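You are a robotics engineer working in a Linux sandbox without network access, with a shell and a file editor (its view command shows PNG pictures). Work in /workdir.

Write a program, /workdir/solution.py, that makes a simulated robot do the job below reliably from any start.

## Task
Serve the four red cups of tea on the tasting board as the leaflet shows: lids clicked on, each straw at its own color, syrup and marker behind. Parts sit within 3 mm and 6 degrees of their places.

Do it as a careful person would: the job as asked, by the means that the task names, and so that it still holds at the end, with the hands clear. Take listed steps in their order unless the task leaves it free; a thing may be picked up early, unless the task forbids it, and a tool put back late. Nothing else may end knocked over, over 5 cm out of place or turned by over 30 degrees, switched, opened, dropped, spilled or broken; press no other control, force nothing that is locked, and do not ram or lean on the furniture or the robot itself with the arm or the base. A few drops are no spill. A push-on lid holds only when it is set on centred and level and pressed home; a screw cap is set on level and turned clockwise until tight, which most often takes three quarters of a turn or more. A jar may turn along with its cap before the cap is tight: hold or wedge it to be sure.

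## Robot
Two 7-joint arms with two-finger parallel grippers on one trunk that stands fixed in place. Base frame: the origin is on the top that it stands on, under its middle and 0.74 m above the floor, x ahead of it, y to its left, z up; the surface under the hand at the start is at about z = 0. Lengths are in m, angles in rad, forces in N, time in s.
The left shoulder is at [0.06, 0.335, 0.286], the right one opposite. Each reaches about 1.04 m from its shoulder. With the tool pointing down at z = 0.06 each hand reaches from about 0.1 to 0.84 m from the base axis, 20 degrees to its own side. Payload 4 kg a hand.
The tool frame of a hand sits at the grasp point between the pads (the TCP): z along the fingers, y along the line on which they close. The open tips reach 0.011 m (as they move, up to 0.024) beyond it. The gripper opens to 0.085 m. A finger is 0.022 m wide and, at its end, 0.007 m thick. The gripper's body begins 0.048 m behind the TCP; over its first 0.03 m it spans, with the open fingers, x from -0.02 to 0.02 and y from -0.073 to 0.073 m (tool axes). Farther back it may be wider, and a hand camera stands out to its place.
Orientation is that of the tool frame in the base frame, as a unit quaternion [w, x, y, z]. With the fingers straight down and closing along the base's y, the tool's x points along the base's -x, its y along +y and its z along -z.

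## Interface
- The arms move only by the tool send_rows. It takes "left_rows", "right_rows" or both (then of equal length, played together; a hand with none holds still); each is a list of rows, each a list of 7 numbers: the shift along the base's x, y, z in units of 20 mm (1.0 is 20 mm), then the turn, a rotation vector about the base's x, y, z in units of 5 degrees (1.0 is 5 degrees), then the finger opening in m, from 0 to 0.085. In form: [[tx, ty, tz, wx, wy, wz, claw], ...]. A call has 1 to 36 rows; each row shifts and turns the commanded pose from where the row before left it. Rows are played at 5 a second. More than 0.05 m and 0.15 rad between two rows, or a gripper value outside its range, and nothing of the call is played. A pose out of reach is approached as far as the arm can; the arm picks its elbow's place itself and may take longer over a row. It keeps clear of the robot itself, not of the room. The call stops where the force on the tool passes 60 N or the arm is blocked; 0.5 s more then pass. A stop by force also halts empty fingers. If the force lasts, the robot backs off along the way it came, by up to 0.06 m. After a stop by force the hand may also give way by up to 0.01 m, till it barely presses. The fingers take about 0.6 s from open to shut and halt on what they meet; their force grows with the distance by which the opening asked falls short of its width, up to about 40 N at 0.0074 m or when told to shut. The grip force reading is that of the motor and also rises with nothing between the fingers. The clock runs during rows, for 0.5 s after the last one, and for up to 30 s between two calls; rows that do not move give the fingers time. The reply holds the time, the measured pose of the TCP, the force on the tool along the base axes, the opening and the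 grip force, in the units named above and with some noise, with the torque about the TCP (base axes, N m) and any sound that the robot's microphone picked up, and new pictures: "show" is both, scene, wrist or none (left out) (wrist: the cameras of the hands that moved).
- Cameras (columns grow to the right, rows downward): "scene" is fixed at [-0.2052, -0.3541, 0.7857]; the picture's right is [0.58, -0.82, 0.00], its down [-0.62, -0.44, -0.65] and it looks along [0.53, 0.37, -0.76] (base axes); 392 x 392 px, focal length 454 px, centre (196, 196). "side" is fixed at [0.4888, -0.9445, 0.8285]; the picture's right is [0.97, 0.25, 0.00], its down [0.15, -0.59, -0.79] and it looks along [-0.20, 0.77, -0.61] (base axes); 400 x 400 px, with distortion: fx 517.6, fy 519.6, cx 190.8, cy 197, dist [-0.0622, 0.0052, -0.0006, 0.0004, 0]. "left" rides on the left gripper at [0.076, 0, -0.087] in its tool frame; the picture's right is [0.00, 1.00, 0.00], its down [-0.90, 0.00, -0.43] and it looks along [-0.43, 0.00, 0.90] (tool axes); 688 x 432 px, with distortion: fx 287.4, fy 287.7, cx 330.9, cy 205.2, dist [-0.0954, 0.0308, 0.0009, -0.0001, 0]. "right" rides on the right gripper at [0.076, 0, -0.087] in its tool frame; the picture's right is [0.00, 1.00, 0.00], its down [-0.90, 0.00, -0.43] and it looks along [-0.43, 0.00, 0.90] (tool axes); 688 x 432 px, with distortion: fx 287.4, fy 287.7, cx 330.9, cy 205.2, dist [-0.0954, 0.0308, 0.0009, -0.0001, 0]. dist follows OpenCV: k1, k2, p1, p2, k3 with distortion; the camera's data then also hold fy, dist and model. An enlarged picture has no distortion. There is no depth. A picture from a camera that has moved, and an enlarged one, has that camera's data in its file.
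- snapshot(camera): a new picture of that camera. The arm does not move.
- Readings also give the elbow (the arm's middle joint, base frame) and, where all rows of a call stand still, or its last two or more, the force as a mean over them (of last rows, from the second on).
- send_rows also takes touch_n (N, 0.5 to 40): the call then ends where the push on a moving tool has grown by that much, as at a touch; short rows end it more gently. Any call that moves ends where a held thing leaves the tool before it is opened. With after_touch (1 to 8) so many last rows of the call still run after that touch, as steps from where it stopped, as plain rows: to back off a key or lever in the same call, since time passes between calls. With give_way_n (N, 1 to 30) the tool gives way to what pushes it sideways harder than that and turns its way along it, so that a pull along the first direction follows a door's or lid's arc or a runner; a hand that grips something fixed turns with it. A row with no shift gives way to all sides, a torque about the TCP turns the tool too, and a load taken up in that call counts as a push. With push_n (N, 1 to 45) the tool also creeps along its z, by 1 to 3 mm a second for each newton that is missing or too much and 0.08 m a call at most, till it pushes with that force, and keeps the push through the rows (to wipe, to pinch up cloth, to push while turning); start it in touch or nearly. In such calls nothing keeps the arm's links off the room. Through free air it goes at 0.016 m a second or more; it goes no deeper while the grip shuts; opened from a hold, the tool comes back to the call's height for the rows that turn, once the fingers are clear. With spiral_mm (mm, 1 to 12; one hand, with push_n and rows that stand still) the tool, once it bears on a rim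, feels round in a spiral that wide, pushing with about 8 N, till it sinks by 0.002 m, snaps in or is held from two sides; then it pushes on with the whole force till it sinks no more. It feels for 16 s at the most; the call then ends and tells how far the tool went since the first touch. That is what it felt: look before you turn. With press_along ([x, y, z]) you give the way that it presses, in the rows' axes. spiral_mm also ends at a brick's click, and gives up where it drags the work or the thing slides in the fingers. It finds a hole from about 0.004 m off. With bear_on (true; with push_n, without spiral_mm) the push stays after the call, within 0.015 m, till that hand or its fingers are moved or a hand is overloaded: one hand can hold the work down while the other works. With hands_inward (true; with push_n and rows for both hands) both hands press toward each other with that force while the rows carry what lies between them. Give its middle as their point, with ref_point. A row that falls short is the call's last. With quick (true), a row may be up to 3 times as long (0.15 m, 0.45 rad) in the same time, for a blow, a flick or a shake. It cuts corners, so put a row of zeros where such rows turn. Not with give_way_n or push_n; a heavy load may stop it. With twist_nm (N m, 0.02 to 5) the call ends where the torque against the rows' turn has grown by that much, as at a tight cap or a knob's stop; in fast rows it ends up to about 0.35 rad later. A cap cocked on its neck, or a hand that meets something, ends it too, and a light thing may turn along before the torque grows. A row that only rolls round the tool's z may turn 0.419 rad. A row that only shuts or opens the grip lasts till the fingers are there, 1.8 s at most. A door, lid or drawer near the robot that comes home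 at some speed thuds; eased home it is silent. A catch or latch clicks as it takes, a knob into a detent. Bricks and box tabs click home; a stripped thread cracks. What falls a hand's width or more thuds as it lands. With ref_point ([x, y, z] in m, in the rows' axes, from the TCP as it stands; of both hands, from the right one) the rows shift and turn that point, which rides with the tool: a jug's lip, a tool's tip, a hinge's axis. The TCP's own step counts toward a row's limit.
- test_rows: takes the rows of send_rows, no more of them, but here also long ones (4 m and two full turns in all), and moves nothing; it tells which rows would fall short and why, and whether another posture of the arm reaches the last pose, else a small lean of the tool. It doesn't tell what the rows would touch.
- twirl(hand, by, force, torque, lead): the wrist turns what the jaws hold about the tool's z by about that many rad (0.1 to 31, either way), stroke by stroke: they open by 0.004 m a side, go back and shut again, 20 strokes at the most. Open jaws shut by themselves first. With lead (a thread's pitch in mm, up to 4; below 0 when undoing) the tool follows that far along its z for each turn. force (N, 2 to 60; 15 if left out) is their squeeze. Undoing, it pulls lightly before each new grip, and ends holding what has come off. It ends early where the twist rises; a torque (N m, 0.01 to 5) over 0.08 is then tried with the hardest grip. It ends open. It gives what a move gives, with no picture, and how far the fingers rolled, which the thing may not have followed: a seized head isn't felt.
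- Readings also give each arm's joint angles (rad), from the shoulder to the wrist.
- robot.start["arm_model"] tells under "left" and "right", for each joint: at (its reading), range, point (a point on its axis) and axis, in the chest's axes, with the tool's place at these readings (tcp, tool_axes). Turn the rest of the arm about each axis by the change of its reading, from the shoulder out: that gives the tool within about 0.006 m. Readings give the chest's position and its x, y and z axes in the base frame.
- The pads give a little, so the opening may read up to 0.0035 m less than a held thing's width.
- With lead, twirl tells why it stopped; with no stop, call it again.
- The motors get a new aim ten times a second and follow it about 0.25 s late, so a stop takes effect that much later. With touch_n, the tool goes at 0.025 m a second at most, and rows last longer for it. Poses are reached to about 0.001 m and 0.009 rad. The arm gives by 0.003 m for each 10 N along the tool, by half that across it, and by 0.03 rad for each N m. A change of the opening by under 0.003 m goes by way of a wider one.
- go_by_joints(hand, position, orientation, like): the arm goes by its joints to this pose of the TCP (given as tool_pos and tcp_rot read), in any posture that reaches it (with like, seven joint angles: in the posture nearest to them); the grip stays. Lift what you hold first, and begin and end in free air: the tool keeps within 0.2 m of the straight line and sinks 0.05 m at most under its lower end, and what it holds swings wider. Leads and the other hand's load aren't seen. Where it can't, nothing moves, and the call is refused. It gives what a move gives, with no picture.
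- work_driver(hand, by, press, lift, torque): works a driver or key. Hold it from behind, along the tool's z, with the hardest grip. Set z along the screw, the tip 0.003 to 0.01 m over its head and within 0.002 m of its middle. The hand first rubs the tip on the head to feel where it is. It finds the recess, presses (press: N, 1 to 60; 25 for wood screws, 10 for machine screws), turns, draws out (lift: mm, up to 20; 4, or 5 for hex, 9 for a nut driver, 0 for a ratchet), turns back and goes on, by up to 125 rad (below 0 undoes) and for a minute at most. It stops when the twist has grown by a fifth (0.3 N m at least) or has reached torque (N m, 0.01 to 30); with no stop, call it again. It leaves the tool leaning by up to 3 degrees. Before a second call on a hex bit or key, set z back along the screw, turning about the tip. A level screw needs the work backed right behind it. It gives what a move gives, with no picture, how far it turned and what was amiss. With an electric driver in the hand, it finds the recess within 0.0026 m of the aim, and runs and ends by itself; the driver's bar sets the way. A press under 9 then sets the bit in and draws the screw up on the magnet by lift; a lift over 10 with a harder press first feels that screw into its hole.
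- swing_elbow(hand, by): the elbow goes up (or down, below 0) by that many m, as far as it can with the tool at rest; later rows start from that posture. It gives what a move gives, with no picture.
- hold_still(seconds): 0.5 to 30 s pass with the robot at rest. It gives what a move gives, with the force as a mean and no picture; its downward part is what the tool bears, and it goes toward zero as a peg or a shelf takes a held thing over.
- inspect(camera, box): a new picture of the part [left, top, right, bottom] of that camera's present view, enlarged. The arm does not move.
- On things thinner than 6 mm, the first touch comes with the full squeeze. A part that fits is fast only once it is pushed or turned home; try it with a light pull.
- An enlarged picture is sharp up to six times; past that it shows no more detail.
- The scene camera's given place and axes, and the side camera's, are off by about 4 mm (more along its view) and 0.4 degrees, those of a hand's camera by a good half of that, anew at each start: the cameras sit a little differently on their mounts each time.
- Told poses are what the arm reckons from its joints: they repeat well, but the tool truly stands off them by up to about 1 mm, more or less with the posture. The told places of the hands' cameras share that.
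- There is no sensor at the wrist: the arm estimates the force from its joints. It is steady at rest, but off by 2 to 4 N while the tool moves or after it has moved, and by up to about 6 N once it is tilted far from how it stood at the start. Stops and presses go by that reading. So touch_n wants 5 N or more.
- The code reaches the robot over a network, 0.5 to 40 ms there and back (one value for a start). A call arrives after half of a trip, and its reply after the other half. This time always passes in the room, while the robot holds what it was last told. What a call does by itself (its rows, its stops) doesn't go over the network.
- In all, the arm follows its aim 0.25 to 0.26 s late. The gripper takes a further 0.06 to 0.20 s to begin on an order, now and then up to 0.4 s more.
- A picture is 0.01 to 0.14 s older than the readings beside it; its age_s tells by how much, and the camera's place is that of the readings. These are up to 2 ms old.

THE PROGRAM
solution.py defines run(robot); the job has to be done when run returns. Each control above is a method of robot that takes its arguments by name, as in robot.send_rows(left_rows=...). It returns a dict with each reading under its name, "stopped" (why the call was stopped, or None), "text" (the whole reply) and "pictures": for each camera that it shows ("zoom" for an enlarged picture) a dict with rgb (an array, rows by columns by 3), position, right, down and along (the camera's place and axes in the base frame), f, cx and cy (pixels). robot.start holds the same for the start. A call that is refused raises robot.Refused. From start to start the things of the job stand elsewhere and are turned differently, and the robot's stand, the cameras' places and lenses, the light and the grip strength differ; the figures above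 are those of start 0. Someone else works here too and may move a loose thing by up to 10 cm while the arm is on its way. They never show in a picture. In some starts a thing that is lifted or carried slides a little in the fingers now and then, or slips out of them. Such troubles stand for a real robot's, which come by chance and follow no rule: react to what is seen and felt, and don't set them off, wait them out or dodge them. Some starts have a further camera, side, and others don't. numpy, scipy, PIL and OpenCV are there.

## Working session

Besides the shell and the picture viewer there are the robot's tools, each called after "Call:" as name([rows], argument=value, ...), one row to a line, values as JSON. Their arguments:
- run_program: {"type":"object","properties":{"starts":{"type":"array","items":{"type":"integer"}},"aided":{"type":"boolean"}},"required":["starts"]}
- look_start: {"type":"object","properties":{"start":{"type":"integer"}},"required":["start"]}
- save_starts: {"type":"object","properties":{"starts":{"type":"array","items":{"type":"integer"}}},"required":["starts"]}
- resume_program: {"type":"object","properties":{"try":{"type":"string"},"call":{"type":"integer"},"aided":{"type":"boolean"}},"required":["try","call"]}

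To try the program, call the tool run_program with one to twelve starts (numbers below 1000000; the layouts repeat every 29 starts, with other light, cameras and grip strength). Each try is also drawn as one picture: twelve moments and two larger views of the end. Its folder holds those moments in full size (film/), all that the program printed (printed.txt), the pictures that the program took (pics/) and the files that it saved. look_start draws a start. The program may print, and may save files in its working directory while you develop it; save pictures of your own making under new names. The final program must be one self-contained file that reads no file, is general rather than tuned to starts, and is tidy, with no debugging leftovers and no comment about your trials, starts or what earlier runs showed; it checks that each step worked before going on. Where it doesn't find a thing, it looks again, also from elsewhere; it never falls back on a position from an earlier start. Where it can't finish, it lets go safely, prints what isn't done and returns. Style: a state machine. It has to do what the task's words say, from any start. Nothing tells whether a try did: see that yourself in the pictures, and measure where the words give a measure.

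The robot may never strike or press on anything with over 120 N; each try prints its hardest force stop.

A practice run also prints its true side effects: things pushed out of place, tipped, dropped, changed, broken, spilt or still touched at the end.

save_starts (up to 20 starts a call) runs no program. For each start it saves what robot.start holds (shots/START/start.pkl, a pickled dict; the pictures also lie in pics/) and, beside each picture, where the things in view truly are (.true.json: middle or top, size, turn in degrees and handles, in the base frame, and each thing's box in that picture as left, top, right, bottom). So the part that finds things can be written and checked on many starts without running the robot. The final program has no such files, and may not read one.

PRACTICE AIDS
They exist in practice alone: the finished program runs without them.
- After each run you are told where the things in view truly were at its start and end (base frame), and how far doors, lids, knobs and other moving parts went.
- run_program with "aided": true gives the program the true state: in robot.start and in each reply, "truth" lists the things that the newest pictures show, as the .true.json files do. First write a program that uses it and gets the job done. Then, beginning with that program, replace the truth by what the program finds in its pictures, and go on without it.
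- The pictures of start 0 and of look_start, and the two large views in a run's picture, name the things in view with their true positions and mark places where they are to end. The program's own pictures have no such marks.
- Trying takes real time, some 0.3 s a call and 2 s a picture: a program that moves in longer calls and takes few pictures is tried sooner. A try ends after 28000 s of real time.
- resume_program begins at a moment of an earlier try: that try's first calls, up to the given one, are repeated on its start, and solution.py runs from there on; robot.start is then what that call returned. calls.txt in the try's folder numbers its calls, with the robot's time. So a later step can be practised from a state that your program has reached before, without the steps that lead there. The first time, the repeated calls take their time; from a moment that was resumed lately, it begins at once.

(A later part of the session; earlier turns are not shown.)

```bash
cd /workdir; cat src/f_arm.py src/h_planner.py
```

```text
# ---------------------------------------------------------------------------------------------
# Moving an arm
# ---------------------------------------------------------------------------------------------

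class Setback(Exception):
    """A step did not go as planned; the state machine decides how to go on."""


class Arm:
    """One arm with its readings, its moves and its camera."""

    def __init__(self, robot, side):
        self.robot, self.side = robot, side
        self.sign = 1 if side == "left" else -1
        start = robot.start
        self.shoulder = np.add(start["chest position"], start["arm_model"][side]["point"][1])
        self.rest = self.plain_pose(at_height(self.shoulder + 0.39 * level(0.76 * self.sign), 0.36))
        self.heard_click = False
        self.read(start)
        self.opening = FULLY_OPEN
        self.mount = Lens.of(start["pictures"][side]).carried(-self.pos @ self.axes, self.axes.T)
        self.camera_fix, self.colour_gains, self.glare = np.zeros(6), None, 0.0

    def read(self, reply):
        w, x, y, z = reply[f"{self.side}_tcp_rot"]
        self.pos = np.array(reply[f"{self.side}_tool_pos"])
        self.axes = Rotation.from_quat([x, y, z, w]).as_matrix()
        self.force = np.array(reply[f"{self.side}_contact_force"])
        self.width = reply[f"{self.side}_width"]
        self.joints = reply[f"{self.side}_joint angles"]
        self.stopped, self.report = reply["stopped"], reply["text"]
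        self.heard_click |= "snap" in self.report

    @property
    def pose(self):
        return Pose.nearest(self.pos, self.axes)

    @property
    def askew(self):
        """Whether the hand is turned on its side, so that only the joints can lead it home."""
        return self.axes[2, 2] > -0.65 or abs(self.axes[2, 1]) > 0.05 or abs(self.joints[4]) > 2.0

    @property
    def wound_up(self):
        """Whether two shoulder joints have turned against each other, as an upright arm allows."""
        return abs(self.joints[2]) > 1.3

    def plain_pose(self, point, twist=0.8):
        """Fingers down at this point, with the camera looking outward by the twist."""
        return Pose(point, bearing(point - self.shoulder) + twist * self.sign, 0.0)

    def posture(self, pose):
        """Elbow and wrist for this pose with the elbow up, and the strain (inf: out of reach)."""
        pointing = pose.axes[:, 2]
        wrist = pose.pos - WRIST_TO_TCP * pointing
        span = np.linalg.norm(wrist - self.shoulder)
        out = (wrist - self.shoulder) / span
        along = min((UPPER_ARM ** 2 - FOREARM ** 2 + span ** 2) / (2 * span), UPPER_ARM)
        elbow = (self.shoulder + along * out
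                 + math.sqrt(UPPER_ARM ** 2 - along ** 2) * unit(UP - out[2] * out))
        hinge = np.cross(unit(wrist - elbow), pointing)
        bend = math.atan2(np.linalg.norm(hinge), unit(wrist - elbow) @ pointing)
        roll = -self.sign * math.atan2(*(hinge @ pose.axes[:, :2])) % math.tau
        if not (0.258 < span < 0.715 and apart(wrist, self.shoulder) > 0.17 and 0.3 < bend < 1.85
                and 0.25 < roll < math.tau - 0.5 and abs(bearing(out)) < 2.3
                and out[0] * hinge[1] > out[1] * hinge[0]):
            return elbow, wrist, math.inf
        forward = (elbow - self.shoulder) @ level(bearing(out))
        strain = (max(0.29 - span, span - 0.66, 0) / 0.04 + max(0.5 - bend, 0) / 0.2
                  + max(0.45 - roll, 0) / 0.3 + max(roll - 3.6, 0) / 3 + max(0.08 - forward, 0) / 0.2)
        return elbow, wrist, strain

    def twist(self, pose, near):
        """The yaw against the bearing from the shoulder, counted from the wrist's end stop."""
        twist = self.sign * (pose.yaw - bearing(pose.pos - self.shoulder))
        return near + math.remainder(twist - near, math.tau)

    def sweep(self, start, goal):
        """A function of 0..1 that goes round the shoulder and never across the wrist's stop."""
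        ends = np.array([[bearing(p.pos - self.shoulder), apart(p.pos, self.shoulder), p.pos[2],
                          self.twist(p, near), p.pitch]
                         for p, near in ((start, math.pi - self.joints[6]), (goal, math.pi))])
        half_angle = min(abs(ends[1, 0] - ends[0, 0]) / 2, 1.0)

        def at(t):
            angle, radius, z, twist, pitch = ends[0] + t * (ends[1] - ends[0])
            chord = radius * math.cos(half_angle) / math.cos(half_angle * (2 * t - 1))
            radius = max(chord, min(radius, 0.27 + 0.4 * z))
            pos = at_height(self.shoulder + radius * level(angle), z)
            return Pose(pos, angle + self.sign * twist, pitch)
        return at

    @staticmethod
    def line(start, goal):
        """A function of 0..1 that shifts straight and turns the short way."""
        swing = math.remainder(goal.yaw - start.yaw, math.tau)
        return lambda t: Pose(start.pos + t * (goal.pos - start.pos), start.yaw + t * swing,
                              start.pitch + t * (goal.pitch - start.pitch))

    @staticmethod
    def steps(leg, pace):
        """Poses along a leg, easing in and out; pace 1 is close to the longest rows allowed."""
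        probes = [leg(t) for t in np.linspace(0, 1, 21)]
        longest = 20 * max(max(np.linalg.norm(b.pos - a.pos) / 0.044,
                               np.linalg.norm(turn_between(a.axes, b.axes)) / 0.13)
                           for a, b in zip(probes, probes[1:]))
        if longest < 0.002:
            return []
        count = math.ceil(longest / pace) + 1
        speeds = np.minimum(np.minimum(np.arange(1, count + 1), np.arange(count, 0, -1)), 2)
        return [leg(t) for t in np.cumsum(speeds) / speeds.sum()]

    def twists_through(self, poses):
        places = [(self.pos, self.axes), *((pose.pos, pose.axes) for pose in poses)]
        return [np.r_[b[0] - a[0], turn_between(a[1], b[1])] for a, b in zip(places, places[1:])]

    def rows(self, twists):
        units = np.repeat([0.02, math.radians(5)], 3)
        return {f"{self.side}_rows": [[*(twist / units).tolist(), float(self.opening)]
                                      for twist in twists]}

    def send(self, twists, **options):
        """Play rows.  False if the robot stopped early or fell short."""
        self.read(self.robot.send_rows(**self.rows(twists), **options))
        return not self.stopped and "out of reach" not in self.report

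    def send_freely(self, twists):
        if not self.send(twists):
            raise Setback(f"the {self.side} arm stopped: {self.stopped or 'out of reach'}")

    def go(self, legs, pace=1.0):
        """Move through free air along the legs and come to rest."""
        poses = [pose for leg in legs for pose in self.steps(leg, pace)] + [legs[-1](1.0)]
        twists = self.twists_through(poses)
        for batch in np.array_split(twists, math.ceil(len(twists) / 36)):
            self.send_freely(batch)
        if np.linalg.norm(self.force) > 20:
            self.shift(0.04 * unit(self.force))
            raise Setback(f"the {self.side} arm brushed against something")

    def go_by_joints(self, goal, like):
        """False if the robot knows no way there; then nothing has moved."""
        x, y, z, w = Rotation.from_matrix(goal.axes).as_quat().tolist()
        try:
            self.read(self.robot.go_by_joints(hand=self.side, position=goal.pos.tolist(),
                                              orientation=[w, x, y, z], like=like))
        except self.robot.Refused:
            return False
        if self.stopped:
            raise Setback(f"the {self.side} arm stopped: {self.stopped}")
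        return True

    def unwind(self, point):
        """Go by the joints, from high above the table, into the plainest posture at this point."""
        swing = -self.sign * bearing(point - self.shoulder)
        for height in self.rest.pos[2] + np.arange(0.0, 0.2, 0.05):
            if height > self.pos[2] + 0.01:
                self.send(self.straight((height - self.pos[2]) * UP, 0.03))
            for twist in (0.8, 2.4, 4.0, 5.2):
                if self.go_by_joints(self.plain_pose(point, twist),
                                     like=[swing, 0.3, 0.0, 1.4, 0.0, 1.4, math.pi - twist]):
                    return
        raise Setback(f"the {self.side} arm can't unwind")

    def would_pass(self, legs):
        """Ask the robot whether its own body and joints let it through."""
        poses = []
        for leg in legs:
            steps = self.steps(leg, 1.0)
            poses += steps[::-max(math.ceil(len(steps) * len(legs) / 36), 2)][::-1]
        try:
            return not poses or "fall short" not in self.robot.test_rows(
                **self.rows(self.twists_through(poses)))["text"]
        except self.robot.Refused:
            return False

    @staticmethod
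    def straight(vector, step, turn=np.zeros(3)):
        count = math.ceil(max(np.linalg.norm(vector) / step, np.linalg.norm(turn) / 0.05))
        count = min(max(count, 1), 35)
        return [np.r_[vector, turn] / count] * count + [np.zeros(6)]

    def shift(self, vector, step=0.015):
        self.send_freely(self.straight(vector, step))

    def feel(self, vector, step=0.005):
        """Shift till something is touched.  True if it was."""
        if self.send(self.straight(vector, step), touch_n=6):
            return False
        if "as much as was asked" not in self.report:
            raise Setback(f"the {self.side} arm stopped: {self.stopped or 'out of reach'}")
        return True

    def feel_for_hole(self):
        """Slide what is held round on the rim that it has met, till it sinks."""
        self.send([np.zeros(6)] * 3, push_n=8, spiral_mm=3)

    def ease_off(self):
        """Take the spring out of a downward push."""
        if self.force[2] > 3:
            self.shift((self.force[2] - 2) / ARM_STIFFNESS * UP)

    def press_till_click(self):
        """Press down a little harder each time.  True once a lid has clicked and bears the push."""
        for _ in range(13):
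            if self.force[2] > (12 if self.heard_click else 26):
                return self.heard_click
            self.send(self.straight(-0.001 * UP, 0.001))
        return False

    def settle(self, goal, point=np.zeros(3), tolerance=0.0004):
        """Close in on the goal at a point of the tool; the joints stick, so small steps are cut."""
        for attempt in range(5):
            turn = turn_between(self.axes, goal.axes)
            error = goal.pos - self.pos + (goal.axes - self.axes) @ point
            if np.linalg.norm(turn) > 0.006 and attempt < 2:
                self.send_freely(self.straight(goal.pos - self.pos, 0.015, turn))
            elif np.linalg.norm(error * (1, 1, 0.4)) > tolerance:
                self.shift(error * (0.6 if np.linalg.norm(error) < 0.002 else 1.0))
            else:
                break

    def grip(self, opening):
        self.opening = opening
        self.send([np.zeros(6)])

    def look(self, body=None, margin=0.008):
        """A picture from the hand camera; with a body, enlarged round it."""
        if body is None:
            picture = self.robot.snapshot(camera=self.side)["pictures"][self.side]
        else:
            lens = self.mount.carried(self.pos, self.axes).corrected(self.camera_fix)
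            points = body.carry(body.outline(lens.origin)[:, 0])
            pads = margin * np.concatenate([lens.axes.T[:2], -lens.axes.T[:2]])
            box = lens.box_round((points[:, None] + pads).reshape(-1, 3))
            picture = self.robot.inspect(camera=self.side, box=box)["pictures"]["zoom"]
        view = View(picture, self)
        if self.colour_gains is None:
            self.colour_gains, self.glare = view.grey_gains(), view.washed_out.mean()
        return view


# ---------------------------------------------------------------------------------------------
# Choosing hands, poses and routes
# ---------------------------------------------------------------------------------------------

YAWS = np.arange(24) * math.tau / 24
LOOK_AHEAD = 0.055
MEETING_POINT = np.array([0.36, 0.0, 0.39])


def slant(hold):
    """The pitch of the hand at which a held part stands upright."""
    return math.atan2(hold.axes[0, 2], -hold.axes[2, 2])


def lies_across(hold):
    """Whether a part is held so that it can't be seated without a new grip."""
    return abs(slant(hold)) > 1.1


def gripped_height(hold):
    """How far up its axis a held part passes the fingertips."""
    return ((0, 0, 0.02) - hold.foot) @ hold.axes[:, 2]


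def lean_toward(body, yaw):
    return math.atan2(body.axes[:, 2] @ level(yaw), body.axes[2, 2])


def gripping_yaws(body):
    """The yaws at which the fingers close square to the body's axis."""
    return bearing(body.axes[:, 2]) + YAWS[::12] if math.sin(body.lean) > 0.25 else YAWS


def pose_holding(hold, foot, yaw):
    """The pose in which a held part stands upright with its foot at this point."""
    pose = Pose(np.zeros(3), yaw, slant(hold))
    return pose.moved(foot - pose.carry(hold.foot))


def pose_gripping(hold, body, yaw):
    """The pose, at about this yaw, in which the hand has the body in this hold."""
    yaw = max(gripping_yaws(body), key=lambda other: math.cos(other - yaw))
    pose = Pose(np.zeros(3), yaw, math.remainder(slant(hold) + lean_toward(body, yaw), math.tau))
    height = gripped_height(hold)
    return pose.moved(body.at(height) - pose.carry(hold.at(height)))


def frame_gripping(hold, body):
    """The one frame in which the hand has the body exactly in this hold."""
    axes = body.axes @ hold.axes.T
    return Frame(body.foot - axes @ hold.foot, axes)


def clearance(points, obstacles):
    middle = points.mean(0)
    reach = np.linalg.norm(points - middle, axis=1).max() + 0.03
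    return min([0.03] + [obstacle.distance(points).min() for obstacle in obstacles
                         if obstacle.could_touch(middle, reach)])


def crowding(gap):
    """The cost of passing something by this gap."""
    return math.inf if gap < 0.0015 else (max(0.02 - gap, 0) / 0.008) ** 2


class Plan(NamedTuple):
    cost: float
    arm: Arm
    part: Part
    seat: Seat
    hold: Body
    grip: Grip
    yaw: float

    @property
    def hands_over(self):
        return lies_across(self.hold)

    def pick_pose(self):
        """Where the hand grips the part as it was last seen, just clear of the table."""
        pose = pose_gripping(self.hold, self.part.body, self.yaw)
        return pose.moved(max(0.0005 - pose.carry(self.grip.points)[:, 2].min(), 0) * UP)


class Planner:
    """Keeps the hands off the things on the table, the mast and each other."""

    def __init__(self, scene, arms):
        self.scene, self.arms = scene, arms

    def other(self, arm):
        return self.arms[1 - self.arms.index(arm)]

    def robot_gap(self, arm, pose, hand, other_pose):
        """The gap of a hand and its forearm to the mast, both arms' stands and the other arm."""
        other = self.other(arm)
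        elbow, wrist, _ = arm.posture(pose)
        other_elbow, other_wrist, _ = other.posture(other_pose)
        links = np.concatenate([np.linspace(elbow, wrist, 7), np.linspace(wrist, hand.mean(0), 4)])
        rods = [MAST, *POST, (other.shoulder, other_elbow, 0.07), (other_elbow, other_wrist, 0.07),
                (other_wrist, other_pose.pos, 0.1),
                *((at_height(a.shoulder, 0.0), a.shoulder, 0.053) for a in self.arms)]
        return min(min(distance_to_rod(hand, *rod).min(),
                       distance_to_rod(links, *rod).min() - LINK_RADIUS) for rod in rods)

    def site_cost(self, arm, pose, grip, obstacles, ahead=0.0):
        """The cost of working in this pose, and of looking from above it."""
        above = pose.moved(0.09 * UP + ahead * level(pose.yaw))
        cost = arm.posture(pose)[2] + 0.5 * arm.posture(above)[2]
        if cost < math.inf:
            hand = pose.carry(grip.points)
            floor = hand[:, 2].min() + 0.002
            cost += crowding(clearance(hand, [o for o in (*obstacles, TABLE) if o.top > floor]))
        if cost < math.inf:
            cost += max(crowding(self.robot_gap(arm, p, p.carry(grip.points[::3]),
                                                self.other(arm).rest) - 0.003) for p in (pose, above))
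        return cost

    def pick_cost(self, arm, part, pose, grip, obstacles):
        """The same for taking a part; a pose like one that has failed costs more."""
        return self.site_cost(arm, pose, grip, obstacles) + sum(
            6 * math.exp(math.cos(pose.yaw - failed.yaw) - 1 - apart(pose.pos, failed.pos) / 0.02)
            for failed in part.failed_picks)

    def pick_yaws(self, arm, part, hold, grip):
        """Costs and yaws for taking a part, the best first."""
        obstacles, ranked = self.scene.obstacles(part), []
        others = [p.body for p in self.scene.parts
                  if p is not part and apart(p.body.foot, part.body.foot) < 0.1]
        axis = np.linspace(part.body.at(0.03), part.body.at(part.kind.shape.height), 6)
        for yaw in gripping_yaws(part.body):
            pose = pose_gripping(hold, part.body, yaw)
            hidden = sum(body.hides(axis, pose.carry(CAMERA_AT)).mean() for body in others)
            ranked.append((self.pick_cost(arm, part, pose, grip, obstacles) + 2 * hidden, yaw))
        return sorted(ranked)

    def place_yaws(self, arm, seat, part, hold, grip):
        """Costs and yaws for seating a held part, the best first."""
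        if slant(hold) < -0.3:
            return [(math.inf, 0.0)]
        stack = [part, *(s.part for s in (seat.below, seat.below and seat.below.below) if s)]
        obstacles = self.scene.obstacles(*stack)
        foot = self.scene.target(seat).foot + seat.kind.home * UP
        return sorted((self.site_cost(arm, pose_holding(hold, foot, yaw), grip, obstacles,
                                      LOOK_AHEAD), yaw) for yaw in YAWS)

    def direct_plans(self, seats, parts, grip):
        """Ways to take a part by its top; one that can't be seated so is set down on the way."""
        kind = seats[0].kind
        for arm, pitch in itertools.product(self.arms, grip.pitches):
            hold = kind.hold(grip, pitch)
            places = [min(self.place_yaws(arm, seat, parts[0], hold, grip)[0][0],
                          30 if kind.stands_alone else 60) for seat in seats]
            for part in parts:
                pick, yaw = self.pick_yaws(arm, part, hold, grip)[0]
                for seat, place in zip(seats, places):
                    yield Plan(pick + place + 2.5 * abs(pitch), arm, part, seat, hold, grip, yaw)

    def rescue_plans(self, seats, part, grip):
        """Ways to take a part as it lies, in order to pass it to the other hand."""
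        kind, obstacles = part.kind, self.scene.obstacles(part)
        for arm, yaw, pitch, height, depth in itertools.product(
                self.arms, gripping_yaws(part.body), grip.pitches, grip.heights, grip.depths):
            hold = kind.hold(grip, pitch - lean_toward(part.body, yaw), height, depth)
            if lies_across(hold):
                cost = (self.pick_cost(arm, part, pose_gripping(hold, part.body, yaw), grip, obstacles)
                        + 6 + 4 * abs(pitch) + 20 * abs(height - kind.shape.height / 2) - 300 * depth)
                yield from (Plan(cost, arm, part, seat, hold, grip, yaw) for seat in seats)

    def plans(self, seats, parts):
        """All ways to bring the parts to the seats; tight or rare grips only for those left over."""
        kind, plans = parts[0].kind, []
        for grip, tight in itertools.product(kind.grips, (False, True)):
            plans += self.direct_plans(seats, parts, grip.tight if tight else grip)
            for part in filter(lambda part: part.fallen and kind.lying_grip, parts):
                plans += self.rescue_plans(seats, part, kind.lying_grip.tight if tight else kind.lying_grip)
            plans = [plan for plan in plans if plan.cost < math.inf and plan.part.label == plan.seat.label]
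            parts = [part for part in parts if all(plan.part is not part for plan in plans)]
            if not parts:
                break
        return plans

    def next_plan(self, seats, parts, active):
        """The cheapest move out of the cheapest way to fill the seats; stray parts go first."""
        costed = [plan._replace(cost=plan.cost + 0.4 * (plan.arm is not active)
                                + 2 * plan.part.setbacks[plan.arm] + 4 * plan.arm.glare
                                + apart(plan.part.body.foot, self.scene.target(plan.seat).foot))
                  for plan in self.plans(seats, parts)]
        options = {(plan.part, plan.seat): plan for plan in sorted(costed, key=lambda plan: -plan.cost)}
        ways = [[options[pair] for pair in zip(some_parts, some_seats) if pair in options]
                for some_parts in itertools.permutations(parts, min(len(parts), len(seats)))
                for some_seats in itertools.combinations(seats, len(some_parts))]
        way = min(ways, key=lambda plans: sum(plan.cost - 1000 for plan in plans))
        return min(way, key=lambda plan: (not plan.part.astray, plan.cost), default=None)

    @staticmethod
    def offers(arm, hold):
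        """Poses in which a hand holds out a part with its top toward the other hand."""
        angle = slant(hold)
        for share, swing in itertools.product((0.5, 0.4, 0.6), (0.0, 0.3, -0.3)):
            yield Pose(MEETING_POINT, arm.sign * (math.copysign(math.pi / 2, angle) + swing),
                       share * angle)

    def taking_holds(self, plan, offered):
        """Holds in which the other hand can take the offered part and seat it, the best first.

        With the two hands crosswise, the taker's camera sees best how the part has slid.
        """
        giver, taker, kind = plan.arm, self.other(plan.arm), plan.part.kind
        hand = spatial.cKDTree(giver.pos + hand_points(plan.grip.width) @ giver.axes.T)
        ranked = []
        for pitch in SEATING_PITCHES:
            upright = kind.hold(kind.grip, pitch)
            place = min(self.place_yaws(taker, plan.seat, plan.part, upright, kind.grip)[0][0], 30)
            for spin in YAWS[::6]:
                hold = replace(upright, axes=upright.axes @ turned(spin * UP))
                frame = frame_gripping(hold, offered)
                gap = hand.query(frame.pos + kind.grip.points @ frame.axes.T)[0].min()
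                parallel = abs(frame.axes[:, 1] @ giver.axes[:, 1])
                ranked.append((place + 2.5 * pitch + crowding(gap) + 8 * parallel
                               - 0.3 * frame.axes[0, 0], hold))
        return [hold for cost, hold in sorted(ranked, key=lambda pair: pair[0]) if cost < math.inf]

    def way_out(self, part, held):
        """The least level shift that takes a held part from under the rims of the others."""
        rims = [other.block for other in self.scene.parts if other is not part and not other.fallen]
        shifts = (distance * level(yaw) for distance in np.arange(0, 0.03, 0.003) for yaw in YAWS)
        points = held.surface()
        return next((shift for shift in shifts if clearance(points + shift, rims) > 0.002), 0 * UP)

    def free_spots(self, plan, hold):
        """Poses that put the held part on the open table where it is easy to take up again."""
        obstacles = self.scene.obstacles(plan.part)
        cells = PLAN[::15, ::15].reshape(-1, 3).astype(float)
        bases = [Block(point, 0.3, 0.14) for point in (np.zeros(3), *(a.shoulder for a in self.arms))]
        room = np.min([obstacle.distance(cells + 0.01 * UP) for obstacle in obstacles + bases], 0)
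        off = np.linalg.norm(cells - self.scene.board.foot, axis=1)
        usable = (room > 0.044) & (cells[:, 0] > 0.1) & (off < 0.33)
        for cell in cells[usable][np.argsort((off - 5 * np.minimum(room, 0.08))[usable])]:
            poses = [Pose(cell + 0.025 * UP, yaw, 0.0) if lies_across(hold)
                     else pose_holding(hold, cell, yaw) for yaw in YAWS[::2]]
            costs = [self.site_cost(plan.arm, pose, plan.grip, obstacles) for pose in poses]
            if min(costs) < 2:
                yield poses[np.argmin(costs)]

    def route(self, arm, goal, points, obstacles):
        """Legs that go up, across and down, no higher than the points of the tool need."""
        start, other_pose = arm.pose, self.other(arm).pose
        for z in np.arange(min(start.pos[2], goal.pos[2]), 0.47, 0.025):
            ends = start.lifted_to(min(z + 0.1, max(z, goal.pos[2]))), goal.lifted_to(z)
            sweep = arm.sweep(*ends)
            poses = arm.steps(sweep, 0.8)[1:-1]
            in_reach = [arm.posture(pose)[2] < math.inf for pose in poses]
            if in_reach == sorted(in_reach) and all(
                    clearance(pose.carry(points), obstacles) > 0.017
                    and self.robot_gap(arm, pose, pose.carry(points[::3]), other_pose) > 0.003
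                    for pose in poses):
                legs = [arm.line(start, ends[0]), sweep, arm.line(ends[1], goal)]
                if arm.would_pass(legs):
                    return legs
        return None

    def vantages(self, arm, point, height, yaw):
        """Poses from which the camera sees the point from about this height and yaw, best first."""
        ranked = []
        offsets = [np.zeros(3)] + [distance * level(angle) for distance in (0.06, 0.13, 0.21, 0.3)
                                   for angle in YAWS[::3]]
        for swing, pitch in itertools.product((0, 0.3, -0.3, 0.6, -0.6, 1.0, -1.0), (0.0, 0.15, 0.3)):
            turn = Pose(np.zeros(3), yaw + swing, pitch)
            sight = turn.axes @ (-0.3, 0.0, 0.954)
            for offset in offsets:
                eye = at_height(point + offset, height)
                pose = turn.moved(eye - turn.carry(CAMERA_AT))
                cost = (abs(swing) + 0.5 * pitch + 3 * np.linalg.norm(offset)
                        + 8 * np.sum((unit(point - eye) - sight) ** 2))
                ranked.append((cost + 3 * arm.posture(pose)[2], pose))
        other_pose, hand = self.other(arm).pose, hand_points(FULLY_OPEN)[::3]
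        obstacles = self.scene.obstacles()
        return (pose for cost, pose in sorted(ranked, key=lambda pair: pair[0])
                if cost < math.inf and clearance(pose.carry(hand), obstacles) > 0.025
                and self.robot_gap(arm, pose, pose.carry(hand), other_pose) > 0.03)
```

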